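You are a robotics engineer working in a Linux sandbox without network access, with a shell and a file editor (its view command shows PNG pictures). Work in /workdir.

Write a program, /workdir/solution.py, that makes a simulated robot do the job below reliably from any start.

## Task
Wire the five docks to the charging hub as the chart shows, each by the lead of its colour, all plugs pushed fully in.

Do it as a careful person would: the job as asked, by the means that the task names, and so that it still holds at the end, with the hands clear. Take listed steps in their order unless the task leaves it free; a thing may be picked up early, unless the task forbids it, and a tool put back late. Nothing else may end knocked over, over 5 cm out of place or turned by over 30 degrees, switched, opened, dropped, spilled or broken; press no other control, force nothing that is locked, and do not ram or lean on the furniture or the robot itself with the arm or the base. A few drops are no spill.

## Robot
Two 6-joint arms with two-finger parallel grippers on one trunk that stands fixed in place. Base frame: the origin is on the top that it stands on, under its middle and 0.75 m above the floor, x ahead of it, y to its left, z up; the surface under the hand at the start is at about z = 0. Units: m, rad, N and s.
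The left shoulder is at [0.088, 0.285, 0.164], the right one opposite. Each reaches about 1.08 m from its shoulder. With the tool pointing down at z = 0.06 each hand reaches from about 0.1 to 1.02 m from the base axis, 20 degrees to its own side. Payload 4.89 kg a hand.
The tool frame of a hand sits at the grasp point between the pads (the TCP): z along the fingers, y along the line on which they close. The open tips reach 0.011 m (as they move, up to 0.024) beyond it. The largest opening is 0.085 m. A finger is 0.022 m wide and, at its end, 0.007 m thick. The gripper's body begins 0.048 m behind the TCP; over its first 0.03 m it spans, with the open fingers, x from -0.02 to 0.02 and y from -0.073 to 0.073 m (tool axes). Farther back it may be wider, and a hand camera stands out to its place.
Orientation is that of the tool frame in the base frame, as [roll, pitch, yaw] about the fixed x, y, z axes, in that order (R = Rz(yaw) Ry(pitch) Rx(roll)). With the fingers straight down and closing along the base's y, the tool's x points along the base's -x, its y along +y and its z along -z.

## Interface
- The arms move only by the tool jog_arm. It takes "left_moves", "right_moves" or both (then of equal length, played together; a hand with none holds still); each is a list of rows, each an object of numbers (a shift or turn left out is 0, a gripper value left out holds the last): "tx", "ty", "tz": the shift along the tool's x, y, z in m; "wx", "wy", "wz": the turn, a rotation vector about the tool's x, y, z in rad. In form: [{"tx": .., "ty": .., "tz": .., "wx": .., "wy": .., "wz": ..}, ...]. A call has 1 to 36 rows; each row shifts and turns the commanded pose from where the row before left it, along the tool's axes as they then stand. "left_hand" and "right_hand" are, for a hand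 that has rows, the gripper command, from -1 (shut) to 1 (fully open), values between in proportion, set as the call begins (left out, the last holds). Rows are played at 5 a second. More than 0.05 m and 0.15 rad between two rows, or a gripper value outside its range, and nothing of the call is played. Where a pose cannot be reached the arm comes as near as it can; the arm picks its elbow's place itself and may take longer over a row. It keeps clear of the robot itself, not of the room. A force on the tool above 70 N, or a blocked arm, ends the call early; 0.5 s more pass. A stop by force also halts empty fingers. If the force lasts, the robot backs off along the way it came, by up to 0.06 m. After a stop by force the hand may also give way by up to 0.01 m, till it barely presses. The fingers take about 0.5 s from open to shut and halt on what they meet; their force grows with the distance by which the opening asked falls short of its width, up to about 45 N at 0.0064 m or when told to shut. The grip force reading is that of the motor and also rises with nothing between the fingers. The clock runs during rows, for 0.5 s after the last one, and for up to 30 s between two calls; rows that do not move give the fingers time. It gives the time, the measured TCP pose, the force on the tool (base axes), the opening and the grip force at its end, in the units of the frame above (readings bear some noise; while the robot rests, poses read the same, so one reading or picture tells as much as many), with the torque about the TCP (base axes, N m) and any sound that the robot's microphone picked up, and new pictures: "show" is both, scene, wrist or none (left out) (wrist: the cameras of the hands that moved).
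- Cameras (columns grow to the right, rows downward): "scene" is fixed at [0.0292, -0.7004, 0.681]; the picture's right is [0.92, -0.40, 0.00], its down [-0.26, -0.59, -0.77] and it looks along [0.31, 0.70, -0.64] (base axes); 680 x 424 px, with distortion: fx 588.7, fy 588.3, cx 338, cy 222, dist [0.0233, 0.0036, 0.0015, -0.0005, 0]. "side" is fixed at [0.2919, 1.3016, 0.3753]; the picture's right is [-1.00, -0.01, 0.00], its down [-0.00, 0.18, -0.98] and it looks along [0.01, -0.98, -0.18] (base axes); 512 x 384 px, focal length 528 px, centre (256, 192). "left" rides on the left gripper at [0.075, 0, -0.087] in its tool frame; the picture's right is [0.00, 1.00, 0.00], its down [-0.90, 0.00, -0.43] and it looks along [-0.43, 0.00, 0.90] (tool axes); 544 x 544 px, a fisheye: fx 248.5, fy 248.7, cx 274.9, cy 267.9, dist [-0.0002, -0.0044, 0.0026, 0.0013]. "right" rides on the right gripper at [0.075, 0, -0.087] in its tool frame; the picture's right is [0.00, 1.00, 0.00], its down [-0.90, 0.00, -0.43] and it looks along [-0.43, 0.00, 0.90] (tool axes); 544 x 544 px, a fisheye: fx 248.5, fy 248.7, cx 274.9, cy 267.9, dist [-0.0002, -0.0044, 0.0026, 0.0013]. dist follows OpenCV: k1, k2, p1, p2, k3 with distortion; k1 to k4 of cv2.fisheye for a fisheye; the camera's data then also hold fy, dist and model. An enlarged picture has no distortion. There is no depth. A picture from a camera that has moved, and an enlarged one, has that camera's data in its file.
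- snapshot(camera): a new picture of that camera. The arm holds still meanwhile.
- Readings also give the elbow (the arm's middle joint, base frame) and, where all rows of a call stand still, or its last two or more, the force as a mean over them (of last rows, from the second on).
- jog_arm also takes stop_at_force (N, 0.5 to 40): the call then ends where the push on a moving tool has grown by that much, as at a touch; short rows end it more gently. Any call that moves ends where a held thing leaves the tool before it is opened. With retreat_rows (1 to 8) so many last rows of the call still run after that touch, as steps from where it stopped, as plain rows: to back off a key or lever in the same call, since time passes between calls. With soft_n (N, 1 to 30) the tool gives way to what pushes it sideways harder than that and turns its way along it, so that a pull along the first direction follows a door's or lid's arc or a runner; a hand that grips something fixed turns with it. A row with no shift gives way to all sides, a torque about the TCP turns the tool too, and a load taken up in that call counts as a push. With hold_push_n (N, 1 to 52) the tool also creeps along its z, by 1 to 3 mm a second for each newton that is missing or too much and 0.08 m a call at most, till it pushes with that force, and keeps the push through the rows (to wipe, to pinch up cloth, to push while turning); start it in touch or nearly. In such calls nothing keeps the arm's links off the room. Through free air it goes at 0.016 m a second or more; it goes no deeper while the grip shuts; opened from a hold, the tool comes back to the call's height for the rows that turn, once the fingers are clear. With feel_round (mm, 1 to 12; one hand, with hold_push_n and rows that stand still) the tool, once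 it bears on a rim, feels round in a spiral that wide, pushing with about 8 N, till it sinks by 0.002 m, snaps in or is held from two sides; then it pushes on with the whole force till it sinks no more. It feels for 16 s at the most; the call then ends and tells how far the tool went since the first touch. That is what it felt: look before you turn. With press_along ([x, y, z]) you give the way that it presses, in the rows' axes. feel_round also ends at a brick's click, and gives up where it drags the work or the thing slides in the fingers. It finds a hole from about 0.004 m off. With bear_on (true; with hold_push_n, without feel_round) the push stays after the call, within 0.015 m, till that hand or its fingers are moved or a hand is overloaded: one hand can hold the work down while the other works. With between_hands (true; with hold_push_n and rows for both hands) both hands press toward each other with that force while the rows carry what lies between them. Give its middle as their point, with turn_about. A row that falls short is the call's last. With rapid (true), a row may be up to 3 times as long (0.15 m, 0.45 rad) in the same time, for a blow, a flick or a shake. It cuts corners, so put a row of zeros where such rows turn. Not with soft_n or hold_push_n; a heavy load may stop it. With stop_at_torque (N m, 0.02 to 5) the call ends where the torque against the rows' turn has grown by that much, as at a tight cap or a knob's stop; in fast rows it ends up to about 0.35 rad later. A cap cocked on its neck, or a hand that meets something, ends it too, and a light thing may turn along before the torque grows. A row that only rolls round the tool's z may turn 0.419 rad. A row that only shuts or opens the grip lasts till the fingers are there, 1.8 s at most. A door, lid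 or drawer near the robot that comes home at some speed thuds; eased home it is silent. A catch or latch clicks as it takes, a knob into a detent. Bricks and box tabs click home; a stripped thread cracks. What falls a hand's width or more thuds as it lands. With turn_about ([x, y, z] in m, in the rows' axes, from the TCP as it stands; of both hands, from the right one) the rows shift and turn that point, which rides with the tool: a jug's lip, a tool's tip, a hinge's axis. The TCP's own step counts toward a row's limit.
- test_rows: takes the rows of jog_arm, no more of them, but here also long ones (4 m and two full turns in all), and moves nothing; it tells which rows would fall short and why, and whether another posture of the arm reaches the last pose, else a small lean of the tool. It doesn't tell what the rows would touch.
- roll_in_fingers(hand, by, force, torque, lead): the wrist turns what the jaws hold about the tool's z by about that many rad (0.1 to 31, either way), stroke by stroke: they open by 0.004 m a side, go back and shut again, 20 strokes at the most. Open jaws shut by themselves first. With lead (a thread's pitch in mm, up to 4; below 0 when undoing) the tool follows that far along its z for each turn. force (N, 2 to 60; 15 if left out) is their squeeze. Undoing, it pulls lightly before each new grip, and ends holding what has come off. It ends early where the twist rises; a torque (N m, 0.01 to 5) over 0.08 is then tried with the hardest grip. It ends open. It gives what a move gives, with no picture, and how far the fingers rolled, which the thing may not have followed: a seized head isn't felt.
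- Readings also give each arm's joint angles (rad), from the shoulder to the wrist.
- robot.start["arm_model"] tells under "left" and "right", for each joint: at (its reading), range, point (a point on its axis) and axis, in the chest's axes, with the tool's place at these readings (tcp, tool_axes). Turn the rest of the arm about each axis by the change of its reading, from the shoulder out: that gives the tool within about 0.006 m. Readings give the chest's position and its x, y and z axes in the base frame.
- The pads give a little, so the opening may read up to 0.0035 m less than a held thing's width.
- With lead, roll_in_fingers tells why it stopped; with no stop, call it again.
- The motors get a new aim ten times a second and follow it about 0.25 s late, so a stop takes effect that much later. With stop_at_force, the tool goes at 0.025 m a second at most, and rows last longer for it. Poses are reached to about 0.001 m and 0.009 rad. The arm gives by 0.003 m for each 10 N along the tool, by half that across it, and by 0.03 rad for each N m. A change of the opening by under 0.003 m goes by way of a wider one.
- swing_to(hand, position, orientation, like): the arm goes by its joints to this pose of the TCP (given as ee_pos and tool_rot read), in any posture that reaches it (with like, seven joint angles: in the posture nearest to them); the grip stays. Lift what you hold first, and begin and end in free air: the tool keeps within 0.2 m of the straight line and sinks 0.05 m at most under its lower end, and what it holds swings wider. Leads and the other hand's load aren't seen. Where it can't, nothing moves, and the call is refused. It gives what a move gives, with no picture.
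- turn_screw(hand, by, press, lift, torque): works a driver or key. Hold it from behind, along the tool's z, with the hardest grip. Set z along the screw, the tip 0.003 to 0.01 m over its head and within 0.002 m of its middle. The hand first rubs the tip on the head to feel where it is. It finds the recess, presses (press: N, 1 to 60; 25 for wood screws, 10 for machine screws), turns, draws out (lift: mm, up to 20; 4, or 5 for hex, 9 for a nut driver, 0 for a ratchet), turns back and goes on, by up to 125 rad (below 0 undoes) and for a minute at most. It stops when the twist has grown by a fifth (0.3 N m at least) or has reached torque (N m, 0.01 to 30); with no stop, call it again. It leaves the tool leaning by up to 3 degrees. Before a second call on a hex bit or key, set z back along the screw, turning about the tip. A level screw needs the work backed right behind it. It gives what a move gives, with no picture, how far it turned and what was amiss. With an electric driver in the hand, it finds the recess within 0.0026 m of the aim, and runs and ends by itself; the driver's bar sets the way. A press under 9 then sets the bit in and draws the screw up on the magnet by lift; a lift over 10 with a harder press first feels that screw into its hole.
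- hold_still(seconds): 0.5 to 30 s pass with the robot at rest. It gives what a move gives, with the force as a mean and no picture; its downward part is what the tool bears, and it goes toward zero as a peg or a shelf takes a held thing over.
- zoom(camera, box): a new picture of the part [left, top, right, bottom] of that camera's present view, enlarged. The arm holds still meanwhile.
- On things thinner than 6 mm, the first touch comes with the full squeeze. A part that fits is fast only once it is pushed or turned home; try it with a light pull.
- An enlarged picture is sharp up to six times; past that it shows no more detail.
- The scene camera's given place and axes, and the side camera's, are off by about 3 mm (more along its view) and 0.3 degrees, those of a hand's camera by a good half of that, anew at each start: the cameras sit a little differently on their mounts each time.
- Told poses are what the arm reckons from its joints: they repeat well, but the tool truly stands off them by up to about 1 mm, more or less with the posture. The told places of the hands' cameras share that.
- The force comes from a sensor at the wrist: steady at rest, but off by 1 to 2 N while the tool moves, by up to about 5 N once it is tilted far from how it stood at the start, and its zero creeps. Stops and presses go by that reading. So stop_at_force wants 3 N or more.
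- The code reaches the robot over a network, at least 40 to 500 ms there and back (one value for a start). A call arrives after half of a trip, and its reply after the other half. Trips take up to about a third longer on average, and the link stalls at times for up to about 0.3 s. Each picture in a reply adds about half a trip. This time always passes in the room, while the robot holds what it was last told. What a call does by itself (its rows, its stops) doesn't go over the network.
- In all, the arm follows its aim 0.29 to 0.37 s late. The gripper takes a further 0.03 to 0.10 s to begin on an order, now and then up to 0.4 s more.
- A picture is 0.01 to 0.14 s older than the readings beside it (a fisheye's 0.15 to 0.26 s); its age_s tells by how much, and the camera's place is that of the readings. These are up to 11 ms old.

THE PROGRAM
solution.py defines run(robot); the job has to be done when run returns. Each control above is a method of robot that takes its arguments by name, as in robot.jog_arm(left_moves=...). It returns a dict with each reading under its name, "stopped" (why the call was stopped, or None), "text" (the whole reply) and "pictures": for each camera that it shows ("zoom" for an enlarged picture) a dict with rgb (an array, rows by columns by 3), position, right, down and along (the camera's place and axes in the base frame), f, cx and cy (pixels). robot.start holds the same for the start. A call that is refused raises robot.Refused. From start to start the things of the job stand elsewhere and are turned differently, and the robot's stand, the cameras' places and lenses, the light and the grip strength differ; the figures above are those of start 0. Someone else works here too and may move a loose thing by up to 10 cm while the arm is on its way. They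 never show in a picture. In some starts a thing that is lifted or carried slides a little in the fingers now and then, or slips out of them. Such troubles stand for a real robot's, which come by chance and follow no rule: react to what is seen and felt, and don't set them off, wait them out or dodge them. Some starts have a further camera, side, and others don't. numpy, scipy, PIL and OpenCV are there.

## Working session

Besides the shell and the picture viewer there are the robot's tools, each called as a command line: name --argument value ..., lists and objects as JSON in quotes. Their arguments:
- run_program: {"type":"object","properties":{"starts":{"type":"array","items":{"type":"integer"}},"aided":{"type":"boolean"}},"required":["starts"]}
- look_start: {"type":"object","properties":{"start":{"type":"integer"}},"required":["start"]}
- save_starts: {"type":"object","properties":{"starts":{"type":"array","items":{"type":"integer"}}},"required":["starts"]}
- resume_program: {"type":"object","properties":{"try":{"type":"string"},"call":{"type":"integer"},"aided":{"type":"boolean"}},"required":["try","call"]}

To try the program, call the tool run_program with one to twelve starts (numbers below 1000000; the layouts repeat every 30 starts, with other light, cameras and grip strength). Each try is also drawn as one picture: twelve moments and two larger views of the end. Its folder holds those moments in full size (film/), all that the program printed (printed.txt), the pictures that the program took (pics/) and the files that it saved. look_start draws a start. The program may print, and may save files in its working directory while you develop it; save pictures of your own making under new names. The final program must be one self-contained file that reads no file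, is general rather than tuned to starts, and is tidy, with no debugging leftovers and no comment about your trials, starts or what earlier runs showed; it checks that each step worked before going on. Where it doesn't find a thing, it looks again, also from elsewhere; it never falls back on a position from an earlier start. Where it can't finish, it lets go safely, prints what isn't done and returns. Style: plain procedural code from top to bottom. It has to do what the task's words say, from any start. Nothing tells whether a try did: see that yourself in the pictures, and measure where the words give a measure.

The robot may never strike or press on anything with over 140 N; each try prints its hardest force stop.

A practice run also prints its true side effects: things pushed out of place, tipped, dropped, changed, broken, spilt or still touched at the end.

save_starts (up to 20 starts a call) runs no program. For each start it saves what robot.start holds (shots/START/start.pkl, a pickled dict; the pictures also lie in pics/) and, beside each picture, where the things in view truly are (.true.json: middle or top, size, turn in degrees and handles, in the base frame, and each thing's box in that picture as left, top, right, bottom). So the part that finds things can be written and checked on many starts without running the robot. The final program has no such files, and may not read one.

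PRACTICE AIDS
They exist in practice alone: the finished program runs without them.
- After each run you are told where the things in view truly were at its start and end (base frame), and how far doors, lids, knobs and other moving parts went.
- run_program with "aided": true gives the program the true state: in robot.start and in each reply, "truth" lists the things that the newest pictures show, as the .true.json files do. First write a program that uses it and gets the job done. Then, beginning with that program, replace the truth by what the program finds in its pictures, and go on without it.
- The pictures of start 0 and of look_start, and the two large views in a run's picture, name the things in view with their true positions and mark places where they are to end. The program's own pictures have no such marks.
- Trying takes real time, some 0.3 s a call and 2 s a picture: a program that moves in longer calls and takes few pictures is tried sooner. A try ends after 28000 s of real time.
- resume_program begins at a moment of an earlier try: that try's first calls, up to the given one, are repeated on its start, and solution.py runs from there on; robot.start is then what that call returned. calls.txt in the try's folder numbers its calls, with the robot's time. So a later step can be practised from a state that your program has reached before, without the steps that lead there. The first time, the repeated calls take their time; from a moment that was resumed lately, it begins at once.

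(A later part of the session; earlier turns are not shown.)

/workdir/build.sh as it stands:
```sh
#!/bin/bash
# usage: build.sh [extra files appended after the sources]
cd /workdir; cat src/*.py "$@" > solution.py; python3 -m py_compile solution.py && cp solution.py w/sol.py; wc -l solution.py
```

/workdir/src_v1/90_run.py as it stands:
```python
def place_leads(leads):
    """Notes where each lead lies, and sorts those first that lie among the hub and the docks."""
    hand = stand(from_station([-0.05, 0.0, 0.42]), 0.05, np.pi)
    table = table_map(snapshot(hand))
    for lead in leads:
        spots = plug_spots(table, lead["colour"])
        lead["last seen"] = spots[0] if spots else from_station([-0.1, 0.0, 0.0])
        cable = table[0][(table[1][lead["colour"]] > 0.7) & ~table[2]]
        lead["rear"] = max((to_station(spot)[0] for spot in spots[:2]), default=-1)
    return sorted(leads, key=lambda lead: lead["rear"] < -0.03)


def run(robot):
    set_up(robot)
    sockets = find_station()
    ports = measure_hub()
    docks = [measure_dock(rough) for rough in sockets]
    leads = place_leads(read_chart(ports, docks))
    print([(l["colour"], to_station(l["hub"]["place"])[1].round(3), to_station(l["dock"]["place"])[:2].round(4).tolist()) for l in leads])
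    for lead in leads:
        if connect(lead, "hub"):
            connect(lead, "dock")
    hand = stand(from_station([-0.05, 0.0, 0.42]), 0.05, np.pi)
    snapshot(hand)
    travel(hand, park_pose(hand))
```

```bash
cd /workdir && cat src/75_plug.py
```

```text
# ---------------------------------------------------------------- plugging in

def hang_pose(place, yaw, height=HANG):
    return make_pose([place[0], place[1], height], 0.0, yaw)


def side_of(place, other):
    """On which side of the other place a place lies: 1 for the left, -1 for the right."""
    return np.copysign(1, (place - other) @ world["axes"][:, 1])


def lift_whole(hand):
    """Lifts a lead by the plug in the hand till its other end hangs free."""
    pose = measured(hand)
    inward = np.array([0.3, 0.0]) - pose[:2]
    for share in (0.0, 0.2, 0.4, 0.7, 1.0):
        top = hang_pose(pose[:2] + share * inward, pose[5])
        path = reachable(hand, top) and find_path(hand, pose, top, 0.1)
        if path:
            return drive(hand, path, 0.5)
    raise Trouble("no room to lift the lead")


def bring_to_hub(hand, lead, turn):
    """Carries a lead by its wide plug toward the hub, setting the other plug down where it is easily taken.

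    The cable is laid to one side, so that it does not fall over the hand; a second time, to the other.
    """
    port = lead["hub"]["place"] * [1, 1, 0]
    ease, side = ease_for(lead["dock"], port), side_of(lead["dock"]["place"], port)
    lift_whole(hand)
    choices = [(sign * bearing, reach) for sign in (1, -1) for bearing in np.radians(range(30, 91, 10))
               for reach in (0.18, 0.22, 0.25) if sign * turn <= 0]
    bearings, reaches = np.transpose(choices)
    ahead, signs = world["yaw"] + np.pi + bearings, np.sign(bearings)
    fronts = port + (reaches[:, None] + 0.02) * [heading(yaw) for yaw in ahead + 0.14 * signs]
    ways = np.array([heading(yaw) for yaw in ahead - 0.23 * signs])
    worth = (np.minimum(np.min(room_at(lead["colour"], fronts, fronts - 0.035 * ways), axis=0), 0.04)
             - 0.006 * abs(bearings + 0.7 * side) - 0.1 * abs(reaches - 0.22) - 0.03 * (signs == lead.get("laid to"))
             + [0.04 * ease(front, way) for front, way in zip(fronts, ways)])
    for best in np.argsort(-worth):
        trail = [hang_pose(port + (reaches[best] - back) * heading(ahead[best]), world["yaw"] + signs[best] * np.pi / 2, height)
                 for back, height in ((0.02, HANG), (0.04, 0.3), (0.21, 0.15))]
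        path = reachable(hand, *trail) and path_is_clear(hand, trail) and find_path(hand, measured(hand), trail[0], HANG)
        if path:
            drive(hand, path, 0.35)
            drive(hand, trail[1:], 0.4)
            lead.update({"last seen": fronts[best], "laid to": signs[best]})
            return
    raise Trouble("no place for the lead's other end")


def lift_tethered(hand):
    pose, anchor = measured(hand), world["held"]["anchor"]
    nearer = raised(pose + np.r_[0.2 * (anchor - pose[:3])[:2], 0, 0, 0, 0], CRUISE)
    for path in ([above(pose, 0.04), nearer], [raised(pose, CRUISE)]):
        if path_is_clear(hand, [pose, *path], at_socket=True):
            return drive(hand, path, 0.5)
    raise Trouble("no room to lift the plug")


def bring_round(hand, socket, turn):
    """Takes a plug whose other end is seated to its socket from the far side, keeping the cable drawn out."""
    held = world["held"]
    anchor, goal = to_station(held["anchor"]), to_station(socket["place"])
    lift_tethered(hand)
    for spread in (max(0.17, abs(goal[1] - anchor[1])), 0.15, 0.1):
        y = anchor[1] + side_of(socket["place"], held["anchor"]) * spread
        bend = [make_pose(from_station([-0.03, y, 0.2]), 0.26, world["yaw"] + np.pi + turn),
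                socket_pose(socket, held["grip"], turn, [-0.03, y - goal[1], 0.11]),
                socket_pose(socket, held["grip"], turn, HOVER)]
        path = (reachable(hand, bend[0]) and path_is_clear(hand, bend, at_socket=True)
                and find_path(hand, measured(hand), bend[0], CRUISE))
        if path:
            return drive(hand, path + bend[1:], 0.5)


def press(hand, force, rows=3, **options):
    down = axes_of(measured(hand)).T @ -UP
    return jog(hand, [{}] * rows, hold_push_n=force, press_along=[float(part) for part in down], **options)


def press_home(hand, socket, pose):
    """Takes hold of the plug in a socket, with the hand at a pose, and presses it in. False if the fingers find none."""
    follow(hand, [pose], stop_at_force=6)
    found = 0.005 < set_fingers(hand, 0.0) < PLUGS[socket["kind"]]["width"] + 0.005
    if found:
        press(hand, 16, rows=15, soft_n=2)
    return found


def plug_in(hand, socket, turn):
    """Feels the plug in the hand into a socket and pushes it home, till it snaps in.

    The tip first touches the deck beside the socket, which tells its height and whether a cable lies there.
    """
    grip = world["held"]["grip"]

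    def at(*offset):
        return socket_pose(socket, grip, turn, offset)

    travel(hand, at(*HOVER), 0.5)
    for ahead, aside, radius in ((-0.012, 0.0, 4), (0.012, 0.0, 5), (-0.012, 0.008, 7), (0.012, -0.008, 10)):
        follow(hand, [at(ahead, aside, 0.015)], 0.4, stop_at_force=8)
        if not follow(hand, [at(ahead, aside, -0.008)], 0.05, stop_at_force=3):
            break
        deck = measured(hand)[2] - at(0, 0, 0)[2]
        if deck < 0.0032 or radius > 5:
            sweep = [(ahead, aside), (0, 0)] if radius == 4 else [(ahead, aside), (-ahead, 0), (0, 0)]
            follow(hand, [at(*place, deck + 0.002) for place in sweep], 0.2)
            world["sounds"].discard("snap")
            follow(hand, [at(0, 0, deck - 0.003)], 0.04, stop_at_force=3)
            press(hand, 16, feel_round=radius)
            if "snap" not in world["sounds"] and measured(hand)[2] < at(0, 0, deck - 0.002)[2]:
                press(hand, 18, rows=15, soft_n=2)
            if "snap" in world["sounds"]:
                return
        shift(hand, 0.02 * UP, 0.2)
    shift(hand, 0.06 * UP, 0.4)
    raise Trouble("the plug did not go in")


def leave_plug(hand, lead, end, other_end):
    """Lets go of a seated plug and leaves it on the side away from the lead's other end.

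    That way the cable slips off the fingers. Where the wrist cannot follow, the hand swings about it.
    """
    loosen(hand)
    follow(hand, [drawn_back(measured(hand), 0.07 if end == "hub" else 0.045)], stop_at_force=6)
    back, side = measured(hand), side_of(lead[end]["place"], other_end)
    for aside, swing in side * np.array([(0.09, 0), (0.09, 0.25), (0.09, 0.5), (0.06, 0.6), (0, 0), (-0.07, 0)]):
        out = back + np.r_[world["axes"] @ [0, aside, 0.035], -swing, 0, 0]
        path = [out, raised(out, 0.25)]
        if path_is_clear(hand, [back, *path], at_socket=True):
            if not follow(hand, path, stop_at_force=4):
                return
            follow(hand, [out, back] if measured(hand)[2] > out[2] else [back], 0.5)


def seated_ends(seated=True):
    return [(lead, end) for lead, end in product(world["leads"], ENDS) if lead[end].get("seated", False) == seated]


def mark_seated(socket, seated):
    socket["seated"] = seated
    world["wiring"] = [to_station(lead[end]["place"]) + [[-0.006, -0.01, -DECK], [0.006, 0.01, 0.045]]
                       for lead, end in seated_ends()]


def carry_in(hand, lead, end, turn):
    """Takes the plug in the hand to its socket and seats it.

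    It may tilt in the fingers and snaps before it is quite in, so it is pressed once more with a fresh hold.
    """
    socket, anchor = lead[end], anchor_of(lead)
    home = socket_pose(socket, world["held"]["grip"], turn, [0, 0, 0.001 - PLUGS[socket["kind"]]["tip"]])
    if anchor is None:
        bring_to_hub(hand, lead, turn)
    else:
        bring_round(hand, socket, turn)
    plug_in(hand, socket, turn)
    mark_seated(socket, True)
    lead.update(tried=[], tipped=0)
    loosen(hand)
    press_home(hand, socket, home)
    leave_plug(hand, lead, end, lead["last seen"] if anchor is None else anchor)


def seat_plug(lead, end, plug):
    """Takes a plug as it lies and puts it into its socket. False if it does not lie well for that."""
    socket = lead[end]
    if plug["kind"] != socket["kind"]:
        return False
    for skew, (hand, turn) in product(SKEWS, ways_in(socket, plug)):
        taken = squared(plug, skew)
        if can_grasp(hand, grasp_pose(taken)) and not crowded(taken, plug["sightings"][0], 0.019, 0.014, skew):
            break
    else:
        return False
    grasp(hand, lead, plug, GRASP_TILT, skew=skew)
    width = world["held"]["width"]
    if abs(width - plug["width"]) > 0.0015:
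        let_go(hand)
        raise Trouble(f"the plug sits askew, {width * 1000:.0f} mm wide")
    carry_in(hand, lead, end, turn)
    return True


def take_seated(socket):
    """Takes hold of a plug in its socket, sets it upright and presses it in. Gives the hand, and whether it found one."""
    plug = level_plug(socket["kind"], np.zeros(3), 0.0)
    for lean, hand in product((STEEP_TILT, GRASP_TILT), hands()):
        pose = socket_pose(socket, grip_on(plug, lean), 0.0, [0, 0, 0.002 - PLUGS[socket["kind"]]["tip"]])
        if can_press(hand, pose) and reachable(hand, above(drawn_back(pose, 0.05), 0.03), at_socket=True):
            travel(hand, drawn_back(pose, 0.05), at_socket=True)
            set_fingers(hand, plug["width"] + 0.02)
            return hand, press_home(hand, socket, pose)
    raise Trouble("the socket is out of reach")


def start_afresh(lead, end, _):
    """For a loose plug that cannot be had: draws out the lead's other plug, to lay the whole lead out anew."""
    socket = lead[OTHER[end]]
    if not socket.get("seated"):
        return False
    hand, found = take_seated(socket)
    mark_seated(socket, False)
    if not found:
        let_go(hand)
        return True
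    frame = plug_frame(world["yaw"] + np.pi, np.pi / 2)
    plug = {**level_plug(socket["kind"], np.zeros(3), 0.0), "front": socket["place"], "frame": frame, "low": 0.0}
    note_held(hand, lead, plug, frame.T @ axes_of(measured(hand)))
    shift(hand, 0.03 * UP, stop_at_force=35)
    if end == "dock":
        carry_in(hand, lead, "hub", 0.0)
    return True
```

```bash
cd /workdir && cat src/10_head.py src/70_handle.py
```

```text
"""Wires five docks to a charging hub as the chart shows.

The sockets face upward and the plugs lie flat, so each plug is taken with the hand leaning over
its cable, swung tip-down and felt into its socket. A plug that cannot be taken like that is first
laid down elsewhere.

A pose is [x, y, z, roll, tilt, yaw]. Yaw is the heading of the hand's camera side, tilt leans the
fingers toward that side, and roll = tilt = 0 has them straight down.
"""
from itertools import islice, product

import cv2
import numpy as np
from scipy import ndimage
from scipy.optimize import least_squares, linear_sum_assignment
from scipy.spatial.transform import Rotation

UP = np.array([0.0, 0.0, 1.0])
SIDE = {"left": 1, "right": -1}
OTHER = {"left": "right", "right": "left", "hub": "dock", "dock": "hub"}
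ENDS = ("hub", "dock")

# Sizes of the parts.
DECK = 0.030
PORT_PITCH = 0.040
BODY = 0.025
PLUGS = {
    "wide": {"width": 0.017, "thick": 0.009, "corner": 0.0015, "tip": 0.009},
    "flat": {"width": 0.013, "thick": 0.008, "corner": 0.0015, "tip": 0.006},
    "round": {"width": 0.011, "thick": 0.011, "corner": 0.0055, "tip": 0.010},
    "cable": {"width": 0.004, "thick": 0.004, "corner": 0.002, "tip": 0.0},
}
TETHER = 0.30

FINGER_REACH = 0.0235
FINGER_PLAY = 0.011
GRASP_TILT = np.radians(55)
STEEP_TILT = np.radians(63)
SKEWS = np.radians([0, 10, -10, 20, -20])
HOVER = (-0.012, 0.0, 0.07)
MISFIT = 0.3
CRUISE = 0.14
HANG = 0.42
WALL = 0.81

world = {}


class Trouble(Exception):
    """A step did not work; the caller looks again."""


# ---------------------------------------------------------------- grips

def above(pose, height):
    return pose + np.r_[0, 0, height, 0, 0, 0]


def grip_on(plug, lean, about_turn=0.0):
    """The tool's place and axes in a plug's frame, with the pads reaching nearly to its underside."""
    axes = axes_of(make_pose(np.zeros(3), lean, about_turn))
    tips = np.array([-0.0107, 0.0, min(0.0015, plug["height"] / 6) - plug["height"] / 2 + 0.011 * abs(np.sin(lean))])
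    return tips - FINGER_REACH * axes[:, 2], axes


def hand_at(front, frame, grip):
    """The hand's pose for a plug in this grip with its front face at a place."""
    roll, pitch, yaw = Rotation.from_matrix(frame @ grip[1]).as_euler("xyz")
    return make_pose(front + frame @ grip[0], -pitch, yaw, wrap(roll - np.pi))


def over_floor(pose, width, floor):
    """The pose, raised till fingers that stand open round this width are clear of a floor."""
    half = (width + FINGER_PLAY) / 2 + 0.007
    corners = np.array([[x, y, FINGER_REACH] for x in (-0.011, 0.011) for y in (-half, half)])
    return above(pose, max(0.0, floor - (pose[:3] + corners @ axes_of(pose).T)[:, 2].min()))


def grasp_pose(plug, lean=GRASP_TILT, about_turn=0.0, floor=0.0006):
    return over_floor(hand_at(plug["front"], plug["frame"], grip_on(plug, lean, about_turn)), plug["width"], floor)


def squared(plug, skew):
    """A plug as it will lie once fingers that are turned against it by the skew have shut."""
    yaw = plug["lie"][5] + skew
    front = plug["front"] - 0.018 * plug["way"] + (0.018 + 0.006 * abs(np.sin(skew))) * heading(yaw)
    return {**plug, **lying_plug(plug["kind"], np.r_[front, plug["lie"][3:5], yaw])}


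def socket_pose(socket, grip, turn, offset=(0.0, 0.0, 0.0)):
    """The pose with the tip of the plug in the hand at this offset from a socket's mouth.

    With no turn the hand leans toward the robot; a quarter turn suits a plug that was taken on edge.
    """
    front = socket["place"] + world["axes"] @ offset + PLUGS[socket["kind"]]["tip"] * UP
    return hand_at(front, plug_frame(world["yaw"] + np.pi + turn, np.pi / 2), grip)


def can_grasp(hand, pose):
    return (reachable(hand, pose, above(pose, 0.04), at_socket=True)
            and reachable(hand, above(pose, 0.08), raised(pose, CRUISE)))


def can_press(hand, pose):
    """Whether the hand gets to a pose at a socket, with room to sink and lean as it presses."""
    return reachable(hand, pose, pose - [0, 0, 0.01, 0, 0.09, 0], at_socket=True)


def ways_in(socket, plug):
    """The hands and turns with which a plug, taken as it lies, reaches the socket."""
    grip, here, turns = grip_on(plug, GRASP_TILT), to_station(socket["place"]), [0.0]
    if plug["on edge"]:
        taken = {np.sign(here[1] - box[0, 1]) for box in world["wiring"] if box[0, 0] < here[0] + 0.03}
        turns = [side * np.pi / 2 for side in (1, -1) if side not in taken]
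    return [(hand, turn) for hand in hands() for turn in turns if can_press(hand, socket_pose(socket, grip, turn))
            and reachable(hand, socket_pose(socket, grip, turn, HOVER), at_socket=True)]


def ease_for(socket, anchor):
    """A function that tells, from 0 to 1, how surely a plug laid at a place and way can be taken for the socket.

    A flat plug rolls onto its edge the more, the farther to the side its cable falls from the anchor.
    """
    able = [hand for hand, _ in ways_in(socket, level_plug(socket["kind"], np.zeros(3), 0.0))]

    def ease(front, way):
        poses = [grasp_pose(level_plug(socket["kind"], front, yaw_of(way) + turn)) for turn in np.radians([-40, -20, 0, 20, 40])]
        share = np.dot([any(can_grasp(hand, pose) for hand in able) for pose in poses], [0.1, 0.25, 0.3, 0.25, 0.1])
        if anchor is None or socket["kind"] != "flat":
            return share
        return share * np.clip(unit((anchor - front + 0.06 * way)[:2]) @ world["axes"][:2, 0], 0.3, 1)

    return ease


def steep_grasp(plug, floor=0.0006):
    """Hand, lean and turn for taking a plug from as steeply above as may be; or None."""
    near = "left" if plug["front"][1] > 0 else "right"
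    for tilt in np.radians([0, 12, -12, 24, -24, 36, -36]):
        for hand in hands() if abs(plug["front"][1]) < 0.12 else (near, OTHER[near]):
            for turn in sorted((0.0, np.pi), key=lambda turn: np.cos(plug["lie"][5] + turn)):
                lean = np.clip(tilt + np.cos(turn) * plug["lie"][4], -0.9, 0.9)
                if can_grasp(hand, grasp_pose(plug, lean, turn, floor)):
                    return hand, lean, turn
    return None


def crowded(plug, seen, behind, length, skew=0.0):
    """Whether something lies where the fingertips come down beside a plug."""
    across, half = np.cross(UP, plug["way"]), plug["width"] / 2 + 0.0095 + 0.008 * abs(np.sin(skew))
    for side in (-1, 1):
        middle = plug["front"] * [1, 1, 0] - behind * plug["way"] + side * half * across
        patch = grid(middle + 0.003 * UP, plug["way"], across, (length, 0.009), 0.0005)
        if (sample(seen["view"], patch, seen["bare"]) < 0.4).mean() > 0.03:
            return True
    return False


# ---------------------------------------------------------------- taking up and laying down

def look_again(hand, lead, plug):
    """The plug as the hand that hovers over it sees it."""
    view = zoom(hand, plug["front"] - BODY / 2 * plug["way"], 0.04)
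    lie, misfit = fit_plug([lead_in(view, lead["colour"])], plug["kind"], plug["lie"], [0, 1, 5])
    if misfit > MISFIT or np.linalg.norm(lie[:3] - plug["front"]) > 0.008:
        raise Trouble("the plug is no longer where it was")
    return {**plug, **lying_plug(plug["kind"], lie)}


def note_held(hand, lead, plug, axes):
    """Notes what the shut fingers hold, and how. The axes are the tool's in the plug's frame."""
    place = plug["frame"].T @ (measured(hand)[:3] - plug["front"]) * [1, 0, 1]
    world["held"] = {"hand": hand, "lead": lead, "plug": plug, "grip": (place, axes), "anchor": anchor_of(lead),
                     "width": world["reply"][hand + "_grip_width"], "slack": TETHER - plug.get("from plug", 0.0)}


def grasp(hand, lead, plug, lean, about_turn=0.0, floor=0.0006, short=0.0015, skew=0.0):
    """Shuts the fingers on a plug or a cable; they may come to rest by so much short of their aim."""
    travel(hand, above(grasp_pose(squared(plug, skew), lean, about_turn, floor), 0.04), at_socket=True)
    set_fingers(hand, 0.042)
    if plug["kind"] != "cable":
        plug = squared(look_again(hand, lead, plug), skew)
    pose, opening = grasp_pose(plug, lean, about_turn, floor), plug["width"] + FINGER_PLAY + 0.016 * abs(np.sin(skew))
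    follow(hand, [above(pose, 0.02)], **{hand + "_hand": finger_order(opening)})
    if follow(hand, [pose], stop_at_force=6) and measured(hand)[2] > pose[2] + short:
        shift(hand, 0.05 * UP)
        raise Trouble("the fingers came down on something")
    width = set_fingers(hand, 0.0)
    note_held(hand, lead, plug, grip_on(plug, lean, about_turn)[1])
    if not (0.0004 if plug["kind"] == "cable" else 0.005) < width < 0.021:
        let_go(hand)
        raise Trouble(f"the fingers hold {width * 1000:.0f} mm")


def loosen(hand):
    world["held"] = None
    set_fingers(hand, world["reply"][hand + "_grip_width"] + FINGER_PLAY)


def drawn_back(pose, distance):
    return pose - np.r_[distance * axes_of(pose)[:, 2], 0, 0, 0]


def let_go(hand):
    """Opens the fingers a little and draws them back."""
    loosen(hand)
    back = drawn_back(measured(hand), 0.035)
    up = raised(back, CRUISE)
    follow(hand, [back, up] if path_is_clear(hand, [back, up], at_socket=True) else [back], 0.7)


def room_at(colour, *places):
    """How much bare table there is round each of the places, the lead of this colour aside."""
    points, shares, hidden = world["table"]
    bare = (cv2.blur(shares["wood"] + shares["shade"] + shares[colour], (3, 3)) > 0.5) & ~hidden
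    room = ndimage.distance_transform_edt(bare) * 0.0015
    return [ndimage.map_coordinates(room, ((some - points[0, 0]) @ -world["axes"][:, :2] / 0.0015).T, order=1)
            for some in places]


def lies_for(held, start, source, reach, trail, rate):
    """Places and ways for what a hand holds, the best first.

    Whatever is drawn over the table ends up pointing away from the source of its cable, which should be
    that reach away. A plug may trail behind the hand.
    """
    lead, farthest = held["lead"], world["origin"][0]
    fronts = grid(np.array([farthest / 2 + 0.05, 0, 0]), [1, 0, 0], [0, 1, 0], (farthest - 0.08, 0.72), 0.02).reshape(-1, 3)
    out = (fronts - source) * [1, 1, 0]
    lengths, moves = np.linalg.norm(out, axis=1) + 1e-6, np.linalg.norm((fronts - start)[:, :2], axis=1)
    ways = out / lengths[:, None]
    tips, rears, tails, cables = room_at(lead["colour"], *(fronts - back * ways for back in (-0.005, 0.03, trail, 0.08)))
    room = np.min([tips, rears, tails], axis=0)
    worth = np.minimum(room, 0.035) + 0.4 * np.minimum(cables, 0.015) - 0.15 * np.maximum(reach - lengths, 0) - 0.04 * moves
    own = [spot for spot in plug_spots(world["table"], lead["colour"])[:2] if np.linalg.norm((spot - start)[:2]) > 0.035]
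    for spot in own + lead["tried"]:
        worth -= 0.7 * np.maximum(0.05 - np.linalg.norm(fronts - 0.01 * ways - spot, axis=1), 0)
    fit = (room > 0.012) & (moves > 0.05)
    if held["anchor"] is not None:
        fit &= np.linalg.norm((fronts - held["anchor"])[:, :2], axis=1) < held["slack"] - 0.04
    ranked = sorted(np.flatnonzero(fit), key=lambda n: -worth[n] - 0.06 * rate(fronts[n], ways[n]))
    return [(fronts[n], ways[n]) for n in ranked]


def lay_down(hand, source, reach, rate, trail=0.0):
    """Draws what the hand holds to bare table, to a lie that rates well, and lets go. False if there is none.

    It is kept low, since a cable that hangs from a level plug stays bent. A plug on edge is tipped over,
    first the way that its cable is likely to twist it, and the other way if it has rolled back.
    """
    held, start = world["held"], measured(hand)
    plug, rolls = held["plug"], [0.0]
    if plug["kind"] in ("wide", "flat") and held["width"] < 0.0105:
        twist = plug["roll"] if held["anchor"] is None else (source - held["anchor"]) @ world["axes"][:, 1]
        rolls = np.copysign(0.8, twist) * np.array([-1, 1]) * (-1) ** held["lead"]["tipped"]
        held["lead"]["tipped"] += held["anchor"] is not None
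    lies = lies_for(held, start[:3], source, reach, trail, rate)
    for roll, (front, way) in [*product(rolls[:1], lies[:25]), *product(rolls[1:], lies[:25]), *product(rolls, lies[25:])]:
        pose = hand_at(front + plug["height"] / 2 * UP, plug_frame(yaw_of(way), 0.0, roll), held["grip"])
        pose = over_floor(pose, plug["width"], 0.001)
        low = min(start[2], pose[2] + plug["low"]) + 0.03
        path = can_grasp(hand, pose) and find_path(hand, start, above(pose, 0.02), low, detours=start[2] > low)
        if path:
            drive(hand, path, 0.5)
            follow(hand, [above(pose, -0.001)], stop_at_force=4)
            held["lead"]["last seen"] = front - trail * way
            held["lead"]["tried"].append(front)
            let_go(hand)
            return True
    return False


def move_plug(lead, end, plug):
    """Takes a plug from above and lays it where it can be taken for the socket."""
    floor = plug["low"] + (0.0043 if crowded(plug, plug["sightings"][0], 0.0107, 0.026) else 0.0006)
    choice = steep_grasp(plug, floor)
    if not choice:
        return False
    hand, lean, turn = choice
    grasp(hand, lead, plug, lean, turn, floor, short=plug["low"] + plug["height"] - 0.003 - floor)
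    source = plug["front"] - 0.13 * plug["way"]
    if plug["kind"] != lead[end]["kind"]:
        return lay_down(hand, source, 0.32, lambda front, way: 1)
    return lay_down(hand, source, 0.13, ease_for(lead[end], anchor_of(lead)))


def tow_plug(lead, end, plug):
    """Draws a plug that the fingers cannot get at into the open by its cable."""
    seen, stretch = trace_cable(lead, plug)
    choices = []
    for number, (place, way) in enumerate(stretch[2:]):
        cable = {**level_plug("cable", place + 0.0107 * way, yaw_of(way)), "low": 0.0, "from plug": 0.05 + 0.01 * number}
        choice, tried = steep_grasp(cable), sum(np.linalg.norm(spot - place) < 0.015 for spot in lead["tried"])
        if choice:
            cost = abs(cable["from plug"] - 0.09) + 0.2 * abs(choice[1]) + 0.1 * tried + crowded(cable, seen, 0.0107, 0.026)
            choices.append((cost, place, cable, choice))
    if not choices:
        return False
    _, place, cable, (hand, lean, turn) = min(choices, key=lambda choice: choice[0])
    lead["tried"].append(place)
    grasp(hand, lead, cable, lean, turn, short=0.005)
    trail = cable["from plug"]
    return lay_down(hand, plug["front"], trail + 0.1, lambda front, way: bool(
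        steep_grasp(level_plug(lead[end]["kind"], front - trail * way, yaw_of(-way)))), trail)


def set_down(hand):
    """Lowers what the hand holds till it touches, and lets go."""
    world["held"] = None
    shift(hand, (0.03 - measured(hand)[2]) * UP, stop_at_force=4)
    let_go(hand)


def free_hand(socket):
    """After a step that failed: lays down what a hand still holds."""
    held = world["held"]
    if held:
        source = held["lead"]["last seen"] if held["anchor"] is None else held["anchor"]
        try:
            if lay_down(held["hand"], source, 0.2, ease_for(socket, held["anchor"])):
                return
        except Trouble as trouble:
            print(trouble)
        set_down(held["hand"])
```

```bash
cd /workdir && cat src/78_check.py src/80_init.py src/90_run.py; tail -30 runs/027_start132/log.txt | cut -c1-220
```

```text
# ---------------------------------------------------------------- checking the seated plugs

def edge_strength(view, socket, turns, shifts):
    """How well the edges in a view follow the outline of an upright plug, for each turn and shift of it."""
    corners = plug_parts(socket["kind"])[0] @ plug_frame(world["yaw"] + np.pi, np.pi / 2).T
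    pixels = project(view, socket["place"] + corners)
    hull = cv2.convexHull(pixels.astype(np.float32), returnPoints=False).ravel()
    ring = np.r_[hull, hull[0]]
    along = np.r_[0, np.cumsum(np.linalg.norm(np.diff(pixels[ring], axis=0), axis=1))]
    outline = np.transpose([np.interp(np.linspace(0, along[-1], 61), along, part) for part in corners[ring].T])
    normals = np.diff(project(view, socket["place"] + outline), axis=0)[:, ::-1] * [-1, 1]
    normals /= np.linalg.norm(normals, axis=1)[:, None]
    blur = 0.0004 * view["f"] / np.linalg.norm(socket["place"] - eye(view)[0])
    image = cv2.GaussianBlur(np.log(view["rgb"].astype(np.float32) + 8), (0, 0), blur)
    points = socket["place"] + (outline[1:] + outline[:-1]) / 2 @ turns.transpose(0, 2, 1) + shifts[:, None]
    slopes = [sample(view, points, blur * np.gradient(image, axis=axis)) for axis in (1, 0)]
    steep = np.linalg.norm(slopes[0] * normals[:, :1] + slopes[1] * normals[:, 1:], axis=2)
    return (steep / (steep + 0.03)).mean(axis=1)


def stands_home(views, socket, faint):
    """Whether the views show a plug upright and fully in its socket. White on white leaves a faint outline."""
    leans, slips = np.radians(np.arange(-20, 21, 2.5)), (-0.001, 0, 0.001)
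    poses = np.array(list(product(leans, leans, [0], slips, slips, np.arange(-0.001, 0.006, 0.0007))))
    turns = Rotation.from_rotvec(poses[:, :3]).as_matrix()
    strength = np.mean([edge_strength(view, socket, turns, poses[:, 3:]) for view in views], axis=0)
    home = strength[(np.hypot(poses[:, 0], poses[:, 1]) < np.radians(4)) & (poses[:, 5] < 0.0015)].max()
    return home > (0.42 if faint else 0.62) and home > strength.max() - 0.03


def stand_before(side):
    """Brings a hand's camera to where it sees the hub and the docks from the front, on one side."""
    for ahead, aside, height in ((-0.15, 0.12, 0.23), (-0.13, 0.16, 0.25), (-0.12, 0.1, 0.28), (-0.1, 0.05, 0.32)):
        hand = stand(from_station([ahead, side * aside, height]), -0.55, world["yaw"] + np.pi)
        if hand:
            return hand
    raise Trouble("no view of the seated plugs")


def doubtful_ends():
    """Looks at the seated plugs from two sides and returns those that stand askew or are gone."""
    views = []
    for side in (1, -1):
        hand = stand_before(side)
        views.append([zoom(hand, lead[end]["place"] + 0.012 * UP, 0.035) for lead, end in seated_ends()])
    return [(lead, end) for (lead, end), pair in zip(seated_ends(), zip(*views))
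            if not stands_home(pair, lead[end], lead["colour"] == "white" and end == "dock")]


def check_plugs():
    """Pushes home the plugs that do not stand well, and notes which are gone. Returns those still in doubt."""
    doubts = doubtful_ends()
    for _ in range(2):
        if not doubts:
            break
        for lead, end in doubts:
            print(f"the {lead['colour']} plug does not stand well in the {end}")
            try:
                hand, found = take_seated(lead[end])
                mark_seated(lead[end], found)
                leave_plug(hand, lead, end, lead[OTHER[end]]["place"])
            except Trouble as trouble:
                print(trouble)
        doubts = doubtful_ends()
    world["sounds"].clear()
    return doubts


# ---------------------------------------------------------------- the job

def set_up(robot):
    start = robot.start
    world.clear()
    world.update({"robot": robot, "reply": start, "sounds": set(), "leads": [], "shoulder": {}, "parked": {}, "mount": {},
                  "lens": {}, "camera error": {}, "posture": {}, "wiring": [], "held": None, "out": "right",
                  "fixtures": np.array([[[0.0, -1.0, 0.0], [1.0, 1.0, 0.2]]])})
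    set_station([0, 0], 0.0)
    for hand in SIDE:
        pose = measured(hand)
        view = as_view(hand, start["pictures"][hand]) if hand in start["pictures"] else snapshot(hand)
        tool = axes_of(pose)
        world["lens"][hand] = view
        world["mount"][hand] = (tool.T @ (view["told"][0] - pose[:3]), view["told"][1] @ tool)
        world["camera error"][hand] = np.zeros(6)
        world["shoulder"][hand] = np.add(start["chest position"], start["arm_model"][hand]["point"][0])
        world["posture"][hand] = list(start[hand + "_joint angles"])
        world["parked"][hand] = idle_beads(hand, parking_arc(hand)[-1])


def order_leads(leads):
    """Notes where each lead lies. The docks are served from the middle outward, away from the finished leads."""
    hand = next(filter(None, (stand(from_station([-0.05, y, 0.42]), 0.05, np.pi) for y in (0.0, 0.08, -0.08))), None)
    if not hand:
        raise Trouble("no view of the table")
    table = table_map(snapshot(hand))
    for lead in leads:
        spots = plug_spots(table, lead["colour"])[:2] or [from_station([-0.1, 0.0, 0.0])]
        lead["last seen"] = spots[0]
        lead["rank"] = round(abs(to_station(lead["dock"]["place"])[1]) / 0.135), -max(spot[0] for spot in spots)
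    return sorted(leads, key=lambda lead: lead["rank"])


def survey():
    """Finds the hub, the docks and the leads, and reads the chart."""
    sockets = find_station()
    ports = measure_hub()
    return order_leads(read_chart(ports, [measure_dock(rough) for rough in sockets]))


def connect(lead):
    """Seats both ends of a lead, first the hub's. A way of handling a plug that fails gives place to the next."""
    before, ways = np.zeros(3), []
    lead.update(tried=[], tipped=0)
    for _ in range(30):
        end = next((end for end in ENDS if not lead[end].get("seated")), None)
        if not end:
            return
        try:
            plug = find_plug(lead, lead[end]["kind"])
            if not plug:
                print(f"no loose {lead['colour']} plug is to be seen")
                ways = [start_afresh]
                if anchor_of(lead) is None:
                    return
            elif not ways or np.linalg.norm(plug["front"] - before) > 0.015:
                before, ways = plug["front"], [seat_plug, move_plug, tow_plug]
                ways.insert(1 if len(lead["tried"]) > 3 else 3, start_afresh)
            while ways and not ways.pop(0)(lead, end, plug) and not world["held"]:
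                pass
        except Trouble as trouble:
            print(f"{lead['colour']} lead, {end} end: {trouble}")
        free_hand(lead[end])
        if "pop" in world["sounds"]:
            check_plugs()


def clear_hands():
    if world["held"]:
        set_down(world["held"]["hand"])
    for hand in hands():
        try:
            park(hand)
        except Trouble as trouble:
            print(trouble)


def run(robot):
    set_up(robot)
    doubts = []
    for _ in range(3):
        try:
            world["leads"] = world["leads"] or survey()
            for lead in world["leads"]:
                connect(lead)
            doubts = check_plugs()
            if not seated_ends(False):
                break
        except (Trouble, ValueError, cv2.error) as trouble:
            print(trouble)
            clear_hands()
    clear_hands()
    if not world["leads"]:
        print("not done: no lead is plugged in")
    for lead, end in seated_ends(False):
        print(f"not done: the {lead['colour']} lead is not plugged into the {end}")
    for lead, end in doubts:
        print(f"in doubt: the {lead['colour']} plug may not be fully in the {end}")
  [526] t=1425.1 right n=2 [0.0857 0.1478 0.065 ] [  -0.2   55.2 -126.2] F=[-1.1, 1.9, 1.5] w=0.0424 {'right_hand': -0.0117647058823529} 
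  [527] pic151 zoom {'camera': 'right', 'box': [217, 278, 330, 391]}
  [528] t=1427.7 right n=3 [0.0856 0.149  0.0447] [   0.2   54.8 -126.5] F=[-1.0, 2.3, 1.2] w=0.0336 {'right_hand': -0.21241594604210134} 
  [529] t=1430.0 right n=3 [0.0866 0.1484 0.0242] [  -0.2   55.3 -126.2] F=[-0.8, 2.2, 1.8] w=0.0336 {'stop_at_force': 6} 
  [530] t=1432.0 right n=2 [0.0865 0.1484 0.0242] [  -0.2   55.3 -126.2] F=[-0.8, 2.2, 1.8] w=0.0173 {'right_hand': -1.0} 
##    skew -20
  [531] pic152 zoom {'camera': 'right', 'box': [206, 231, 348, 373]}
##    inhand pic 152 right err [ 5.3 -0.5 -0. ] tilt 89 thought 90 w 0.0173
  [532] t=1441.2 right n=36 [0.283  0.0134 0.4201] [   0.2    0.1 -125.9] F=[1.0, 0.0, 0.5] w=0.0173  
  [533] t=1444.5 right n=11 [0.0861 0.1493 0.4194] [   0.2    0.1 -125.9] F=[0.4, -0.1, 0.5] w=0.0173  
  [534] t=1449.5 right n=18 [0.15   0.1402 0.4205] [  0.  -0. -90.] F=[0.5, 0.0, 0.3] w=0.0173  
  [535] t=1454.8 right n=21 [0.3167 0.0457 0.1493] [  0.  -0. -90.] F=[0.8, 0.2, 1.1] w=0.0173  
##    other end at [0.14 0.19]
  [536] t=1462.1 right n=30 [0.2927 0.0398 0.1393] [  -0.1  -34.9 -179.8] F=[-0.8, -1.3, -0.2] w=0.0173  
  [537] t=1465.8 right n=5 [0.2929 0.0399 0.0846] [ -0.3 -35.2 179.7] F=[-0.6, -0.8, -0.1] w=0.0173 {'stop_at_force': 8} 
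  [538] t=1468.3 right n=12 [0.293  0.0401 0.0738] [ -0.3 -35.2 179.7] F=[-0.6, -1.1, 0.6] w=0.0173 {'stop_at_force': 3} ["stopped in row 7 (right hand): the force on the tool changed by as much as was asked; the command
  [539] t=1470.4 right n=5 [0.2927 0.04   0.094 ] [ -0.3 -35.2 179.7] F=[-0.3, -1.0, -0.5] w=0.0173  
  [540] t=1473.1 right n=4 [0.3167 0.0403 0.0841] [  0.1 -34.7 179.9] F=[-0.8, -1.0, 0.0] w=0.0173 {'stop_at_force': 8} 
  [541] t=1475.5 right n=12 [0.3172 0.0403 0.074 ] [   0.6  -34.9 -179.8] F=[-0.5, -0.2, 0.8] w=0.0173 {'stop_at_force': 3} ["stopped in row 7 (right hand): the force on the tool changed by as much as was asked; the comm
  [542] t=1477.7 right n=5 [0.317  0.0402 0.0933] [   0.6  -34.9 -179.8] F=[-0.9, -0.9, -0.7] w=0.0173  
  [543] t=1480.4 right n=4 [0.2927 0.0478 0.0843] [  -0.1  -35.1 -179.7] F=[-0.3, -1.1, -0.1] w=0.0173 {'stop_at_force': 8} 
  [544] t=1482.8 right n=12 [0.2931 0.0481 0.0739] [ -0.  -35.1 179.8] F=[-0.5, -0.9, 1.1] w=0.0173 {'stop_at_force': 3} ["stopped in row 7 (right hand): the force on the tool changed by as much as was asked; the command
  [545] t=1485.5 right n=8 [0.3055 0.0396 0.0756] [ -0.  -35.1 179.8] F=[-1.2, -0.9, -0.2] w=0.0173  
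  [546] t=1487.4 right n=5 [0.3044 0.0399 0.0731] [   0.   -35.1 -179.7] F=[-0.4, -1.3, 0.7] w=0.0173 {'stop_at_force': 3} ["stopped in row 4 (right hand): the force on the tool changed by as much as was asked; the comma
  [547] t=1491.6 right n=3 [0.3036 0.0402 0.0638] [  0.2 -36.7 179.3] F=[0.9, -0.5, 0.9] w=0.0168 {'hold_push_n': 16, 'feel_round': 7} ['the right tool went since the first touch: [-0.0007, 0.0005, -0.0074]', 'heard: sna
## 1492    press wide right 0 {'feel_round': 7} [-1.3  0.2 -5.3] {'snap'}
  [548] t=1493.5 right n=2 [0.3036 0.0402 0.0638] [  0.2 -36.7 179.3] F=[-1.1, -0.7, -0.2] w=0.028 {'right_hand': -0.34588235294117653} 
  [549] t=1495.3 right n=3 [0.3051 0.0397 0.0616] [  -0.1  -34.9 -180. ] F=[-0.7, -0.5, -0.2] w=0.028 {'stop_at_force': 6} 
  [550] t=1497.0 right n=2 [0.3051 0.0397 0.0617] [  -0.1  -34.9 -180. ] F=[-0.6, -0.5, 0.4] w=0.0173 {'right_hand': -1.0} 
## CAP
```

```bash
cd /workdir && ./build.sh && python3 w/lint.py; wc -l solution.py; cp solution.py w/clean_028.py; grep -n -i "trial\|run [0-9]\|start [0-9]\|debug\|truth" solution.py | head
```

```text
1767 solution.py
move_plug unused local way
move_plug unused local front
longest 129 lines 1767
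1767 solution.py
```

run_program --starts '[134,137,138,139,141,142]'

```text
start 134: the program ran to its end; ended at 1118 s after 457 calls; force stops 0; side effects: none; picture: runs/028_start134/film.png
truly, at the start (base frame, m): red charging lead middle [0.122, 0.166, 0.002]; red wide plug middle [0.116, 0.061, 0.005], turned -171.0 degrees; red small plug middle [0.159, 0.069, 0.004], turned -171.0 degrees; blue charging lead middle [0.274, 0.16, 0.002]; blue wide plug middle [0.246, 0.058, 0.005], turned 176.0 degrees; blue small plug middle [0.289, 0.055, 0.006], turned 176.0 degrees; green charging lead middle [0.232, -0.209, 0.006]; green wide plug middle [0.158, -0.137, 0.005], turned 33.0 degrees; green small plug middle [0.195, -0.114, 0.004], turned 34.0 degrees; yellow charging lead middle [0.412, 0.246, 0.002]; yellow wide plug middle [0.386, 0.144, 0.005], turned 177.0 degrees; yellow small plug middle [0.429, 0.142, 0.006], turned 177.0 degrees; white charging lead middle [0.226, -0.285, 0.002]; white wide plug middle [0.262, -0.186, 0.005], turned -32.0 degrees; white small plug middle [0.299, -0.211, 0.004], turned -32.0 degrees; docked phone middle [0.548, 0.22, 0.105], turned -90.0 degrees
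truly, at the end (base frame, m): red charging lead middle [0.443, 0.1, 0.11]; red wide plug middle [0.374, -0.01, 0.044], turned 91.0 degrees; red small plug middle [0.485, 0.22, 0.045], turned -90.0 degrees; blue charging lead middle [0.473, 0.048, 0.065]; blue wide plug middle [0.374, 0.03, 0.044], turned 91.0 degrees; blue small plug middle [0.486, 0.085, 0.043], turned 119.0 degrees; green charging lead middle [0.469, -0.079, 0.06]; green wide plug middle [0.373, -0.091, 0.044], turned 90.0 degrees; green small plug middle [0.485, -0.05, 0.045], turned 89.0 degrees; yellow charging lead middle [0.476, -0.089, 0.076]; yellow wide plug middle [0.374, -0.05, 0.044], turned 89.0 degrees; yellow small plug middle [0.486, -0.185, 0.043], turned 83.0 degrees; white charging lead middle [0.444, -0.222, 0.051]; white wide plug middle [0.374, -0.13, 0.044], turned 90.0 degrees; white small plug middle [0.485, -0.32, 0.045], turned 90.0 degrees
green lead, dock end: the fingers came down on something
green lead, dock end: the plug did not go in

start 137: the program ran to its end; ended at 972 s after 378 calls; force stops 0; side effects: none; picture: runs/028_start137/film.png
truly, at the start (base frame, m): red charging lead middle [0.246, 0.241, 0.002]; red wide plug middle [0.218, 0.14, 0.005], turned 177.0 degrees; red small plug middle [0.262, 0.138, 0.004], turned 177.0 degrees; blue charging lead middle [0.154, 0.088, 0.002]; blue wide plug middle [0.192, -0.01, 0.005], turned -147.0 degrees; blue small plug middle [0.229, 0.014, 0.006], turned -147.0 degrees; green charging lead middle [0.186, -0.257, 0.002]; green wide plug middle [0.109, -0.186, 0.005], turned 35.0 degrees; green small plug middle [0.145, -0.161, 0.004], turned 35.0 degrees; yellow charging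 lead middle [0.385, 0.198, 0.002]; yellow wide plug middle [0.374, 0.093, 0.005], turned -174.0 degrees; yellow small plug middle [0.418, 0.098, 0.006], turned -174.0 degrees; white charging lead middle [0.4, -0.409, 0.002]; white wide plug middle [0.384, -0.305, 0.005], turned -3.0 degrees; white small plug middle [0.428, -0.309, 0.004], turned -3.0 degrees; docked phone middle [0.548, 0.17, 0.105], turned -90.0 degrees
truly, at the end (base frame, m): red charging lead middle [0.446, 0.048, 0.109]; red wide plug middle [0.373, -0.06, 0.044], turned 90.0 degrees; red small plug middle [0.485, 0.17, 0.045], turned -91.0 degrees; blue charging lead middle [0.463, -0.018, 0.064]; blue wide plug middle [0.373, -0.02, 0.044], turned 91.0 degrees; blue small plug middle [0.486, 0.035, 0.043], turned 83.0 degrees; green charging lead middle [0.466, -0.161, 0.065]; green wide plug middle [0.374, -0.14, 0.044], turned 90.0 degrees; green small plug middle [0.486, -0.1, 0.045], turned -89.0 degrees; yellow charging lead middle [0.476, -0.137, 0.073]; yellow wide plug middle [0.374, -0.1, 0.044], turned 91.0 degrees; yellow small plug middle [0.486, -0.235, 0.043], turned 135.0 degrees; white charging lead middle [0.464, -0.263, 0.066]; white wide plug middle [0.374, -0.18, 0.044], turned 90.0 degrees; white small plug middle [0.486, -0.37, 0.045], turned 91.0 degrees

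start 138: the program ran to its end; ended at 895 s after 381 calls; force stops 0; side effects: none; picture: runs/028_start138/film.png
truly, at the start (base frame, m): red charging lead middle [0.294, 0.243, 0.003]; red wide plug middle [0.221, 0.172, 0.005], turned 149.0 degrees; red small plug middle [0.256, 0.144, 0.004], turned 148.0 degrees; blue charging lead middle [0.116, 0.204, 0.002]; blue wide plug middle [0.129, 0.1, 0.005], turned -161.0 degrees; blue small plug middle [0.171, 0.114, 0.006], turned -161.0 degrees; green charging lead middle [0.169, -0.23, 0.002]; green wide plug middle [0.112, -0.142, 0.005], turned 21.0 degrees; green small plug middle [0.154, -0.127, 0.004], turned 21.0 degrees; yellow charging lead middle [0.334, 0.276, 0.003]; yellow wide plug middle [0.319, 0.172, 0.005], turned -179.0 degrees; yellow small plug middle [0.363, 0.175, 0.006], turned -176.0 degrees; white charging lead middle [0.332, -0.287, 0.002]; white wide plug middle [0.286, -0.192, 0.005], turned 13.0 degrees; white small plug middle [0.329, -0.183, 0.004], turned 14.0 degrees; docked phone middle [0.498, 0.27, 0.105], turned -90.0 degrees
truly, at the end (base frame, m): red charging lead middle [0.401, 0.145, 0.105]; red wide plug middle [0.324, 0.04, 0.044], turned 89.0 degrees; red small plug middle [0.436, 0.27, 0.045], turned -90.0 degrees; blue charging lead middle [0.417, 0.082, 0.063]; blue wide plug middle [0.324, 0.08, 0.044], turned 90.0 degrees; blue small plug middle [0.436, 0.135, 0.043], turned 105.0 degrees; green charging lead middle [0.356, -0.02, 0.053]; green wide plug middle [0.324, -0.04, 0.044], turned 89.0 degrees; green small plug middle [0.436, 0.0, 0.045], turned -91.0 degrees; yellow charging lead middle [0.428, -0.04, 0.079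]; yellow wide plug middle [0.324, 0.0, 0.044], turned 91.0 degrees; yellow small plug middle [0.436, -0.135, 0.043], turned 79.0 degrees; white charging lead middle [0.398, -0.172, 0.118]; white wide plug middle [0.324, -0.08, 0.044], turned 90.0 degrees; white small plug middle [0.436, -0.27, 0.045], turned -89.0 degrees

start 139: the program ran to its end; ended at 870 s after 360 calls; force stops 0; side effects: none; picture: runs/028_start139/film.png
truly, at the start (base frame, m): red charging lead middle [0.196, 0.29, 0.003]; red wide plug middle [0.154, 0.193, 0.005], turned 164.0 degrees; red small plug middle [0.195, 0.188, 0.004], turned 165.0 degrees; blue charging lead middle [0.238, 0.194, 0.002]; blue wide plug middle [0.212, 0.092, 0.005], turned 176.0 degrees; blue small plug middle [0.255, 0.09, 0.006], turned 178.0 degrees; green charging lead middle [0.306, -0.189, 0.002]; green wide plug middle [0.24, -0.108, 0.005], turned 27.0 degrees; green small plug middle [0.28, -0.089, 0.004], turned 27.0 degrees; yellow charging lead middle [0.417, 0.308, 0.002]; yellow wide plug middle [0.379, 0.21, 0.005], turned 171.0 degrees; yellow small plug middle [0.422, 0.203, 0.006], turned 171.0 degrees; white charging lead middle [0.386, -0.313, 0.002]; white wide plug middle [0.389, -0.208, 0.005], turned -14.0 degrees; white small plug middle [0.432, -0.22, 0.004], turned -14.0 degrees; docked phone middle [0.548, 0.27, 0.105], turned -90.0 degrees
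truly, at the end (base frame, m): red charging lead middle [0.44, 0.152, 0.109]; red wide plug middle [0.374, 0.04, 0.044], turned 89.0 degrees; red small plug middle [0.486, 0.27, 0.045], turned -91.0 degrees; blue charging lead middle [0.463, 0.083, 0.062]; blue wide plug middle [0.374, 0.08, 0.044], turned 89.0 degrees; blue small plug middle [0.486, 0.135, 0.043], turned 112.0 degrees; green charging lead middle [0.412, -0.032, 0.055]; green wide plug middle [0.374, -0.04, 0.044], turned 88.0 degrees; green small plug middle [0.486, 0.0, 0.045], turned -91.0 degrees; yellow charging lead middle [0.477, -0.039, 0.077]; yellow wide plug middle [0.374, 0.0, 0.044], turned 91.0 degrees; yellow small plug middle [0.486, -0.135, 0.043], turned 81.0 degrees; white charging lead middle [0.453, -0.17, 0.116]; white wide plug middle [0.374, -0.08, 0.044], turned 88.0 degrees; white small plug middle [0.486, -0.27, 0.045], turned -91.0 degrees

start 141: the program ran to its end; ended at 986 s after 423 calls; force stops 0; side effects: none; picture: runs/028_start141/film.png
truly, at the start (base frame, m): red charging lead middle [0.1, 0.172, 0.002]; red wide plug middle [0.083, 0.069, 0.005], turned -177.0 degrees; red small plug middle [0.127, 0.072, 0.004], turned -177.0 degrees; blue charging lead middle [0.252, 0.219, 0.002]; blue wide plug middle [0.196, 0.131, 0.005], turned 160.0 degrees; blue small plug middle [0.237, 0.115, 0.006], turned 160.0 degrees; green charging lead middle [0.162, -0.208, 0.002]; green wide plug middle [0.172, -0.104, 0.005], turned -18.0 degrees; green small plug middle [0.214, -0.118, 0.004], turned -17.0 degrees; yellow charging lead middle [0.387, 0.276, 0.002]; yellow wide plug middle [0.346, 0.19, 0.005], turned 149.0 degrees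; yellow small plug middle [0.384, 0.167, 0.006], turned 149.0 degrees; white charging lead middle [0.256, -0.292, 0.002]; white wide plug middle [0.282, -0.19, 0.005], turned -27.0 degrees; white small plug middle [0.321, -0.211, 0.004], turned -27.0 degrees; docked torch middle [0.498, -0.135, 0.088], turned -90.0 degrees
truly, at the end (base frame, m): red charging lead middle [0.382, 0.154, 0.108]; red wide plug middle [0.323, 0.04, 0.044], turned 89.0 degrees; red small plug middle [0.435, 0.27, 0.045], turned -91.0 degrees; blue charging lead middle [0.381, 0.119, 0.126]; blue wide plug middle [0.324, 0.08, 0.044], turned 90.0 degrees; blue small plug middle [0.435, 0.135, 0.044], turned -132.0 degrees; green charging lead middle [0.355, -0.019, 0.053]; green wide plug middle [0.324, -0.04, 0.044], turned 90.0 degrees; green small plug middle [0.436, 0.0, 0.045], turned -92.0 degrees; yellow charging lead middle [0.419, -0.042, 0.066]; yellow wide plug middle [0.324, 0.0, 0.044], turned 90.0 degrees; yellow small plug middle [0.435, -0.135, 0.043], turned 108.0 degrees; white charging lead middle [0.396, -0.171, 0.117]; white wide plug middle [0.323, -0.08, 0.044], turned 90.0 degrees; white small plug middle [0.435, -0.27, 0.045], turned -89.0 degrees

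start 142: the program ran to its end; ended at 913 s after 372 calls; force stops 0; side effects: none; picture: runs/028_start142/film.png
truly, at the start (base frame, m): red charging lead middle [0.242, 0.298, 0.003]; red wide plug middle [0.22, 0.195, 0.005], turned -179.0 degrees; red small plug middle [0.264, 0.196, 0.004], turned -180.0 degrees; blue charging lead middle [0.259, 0.221, 0.002]; blue wide plug middle [0.239, 0.118, 0.005], turned -179.0 degrees; blue small plug middle [0.283, 0.118, 0.006], turned -179.0 degrees; green charging lead middle [0.272, -0.183, 0.006]; green wide plug middle [0.197, -0.111, 0.005], turned 33.0 degrees; green small plug middle [0.235, -0.088, 0.004], turned 33.0 degrees; yellow charging lead middle [0.356, 0.279, 0.002]; yellow wide plug middle [0.388, 0.178, 0.005], turned -150.0 degrees; yellow small plug middle [0.426, 0.2, 0.006], turned -150.0 degrees; white charging lead middle [0.268, -0.254, 0.002]; white wide plug middle [0.302, -0.154, 0.005], turned -31.0 degrees; white small plug middle [0.34, -0.178, 0.004], turned -31.0 degrees; docked phone middle [0.548, 0.27, 0.105], turned -90.0 degrees
truly, at the end (base frame, m): red charging lead middle [0.434, 0.155, 0.105]; red wide plug middle [0.374, 0.04, 0.044], turned 90.0 degrees; red small plug middle [0.486, 0.27, 0.045], turned -91.0 degrees; blue charging lead middle [0.466, 0.083, 0.063]; blue wide plug middle [0.374, 0.08, 0.044], turned 90.0 degrees; blue small plug middle [0.486, 0.135, 0.043], turned 100.0 degrees; green charging lead middle [0.415, -0.03, 0.054]; green wide plug middle [0.374, -0.04, 0.044], turned 90.0 degrees; green small plug middle [0.486, 0.0, 0.045], turned -90.0 degrees; yellow charging lead middle [0.476, -0.038, 0.075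]; yellow wide plug middle [0.373, 0.0, 0.044], turned 90.0 degrees; yellow small plug middle [0.486, -0.135, 0.043], turned 118.0 degrees; white charging lead middle [0.447, -0.173, 0.118]; white wide plug middle [0.374, -0.08, 0.044], turned 90.0 degrees; white small plug middle [0.486, -0.27, 0.045], turned -90.0 degrees
```

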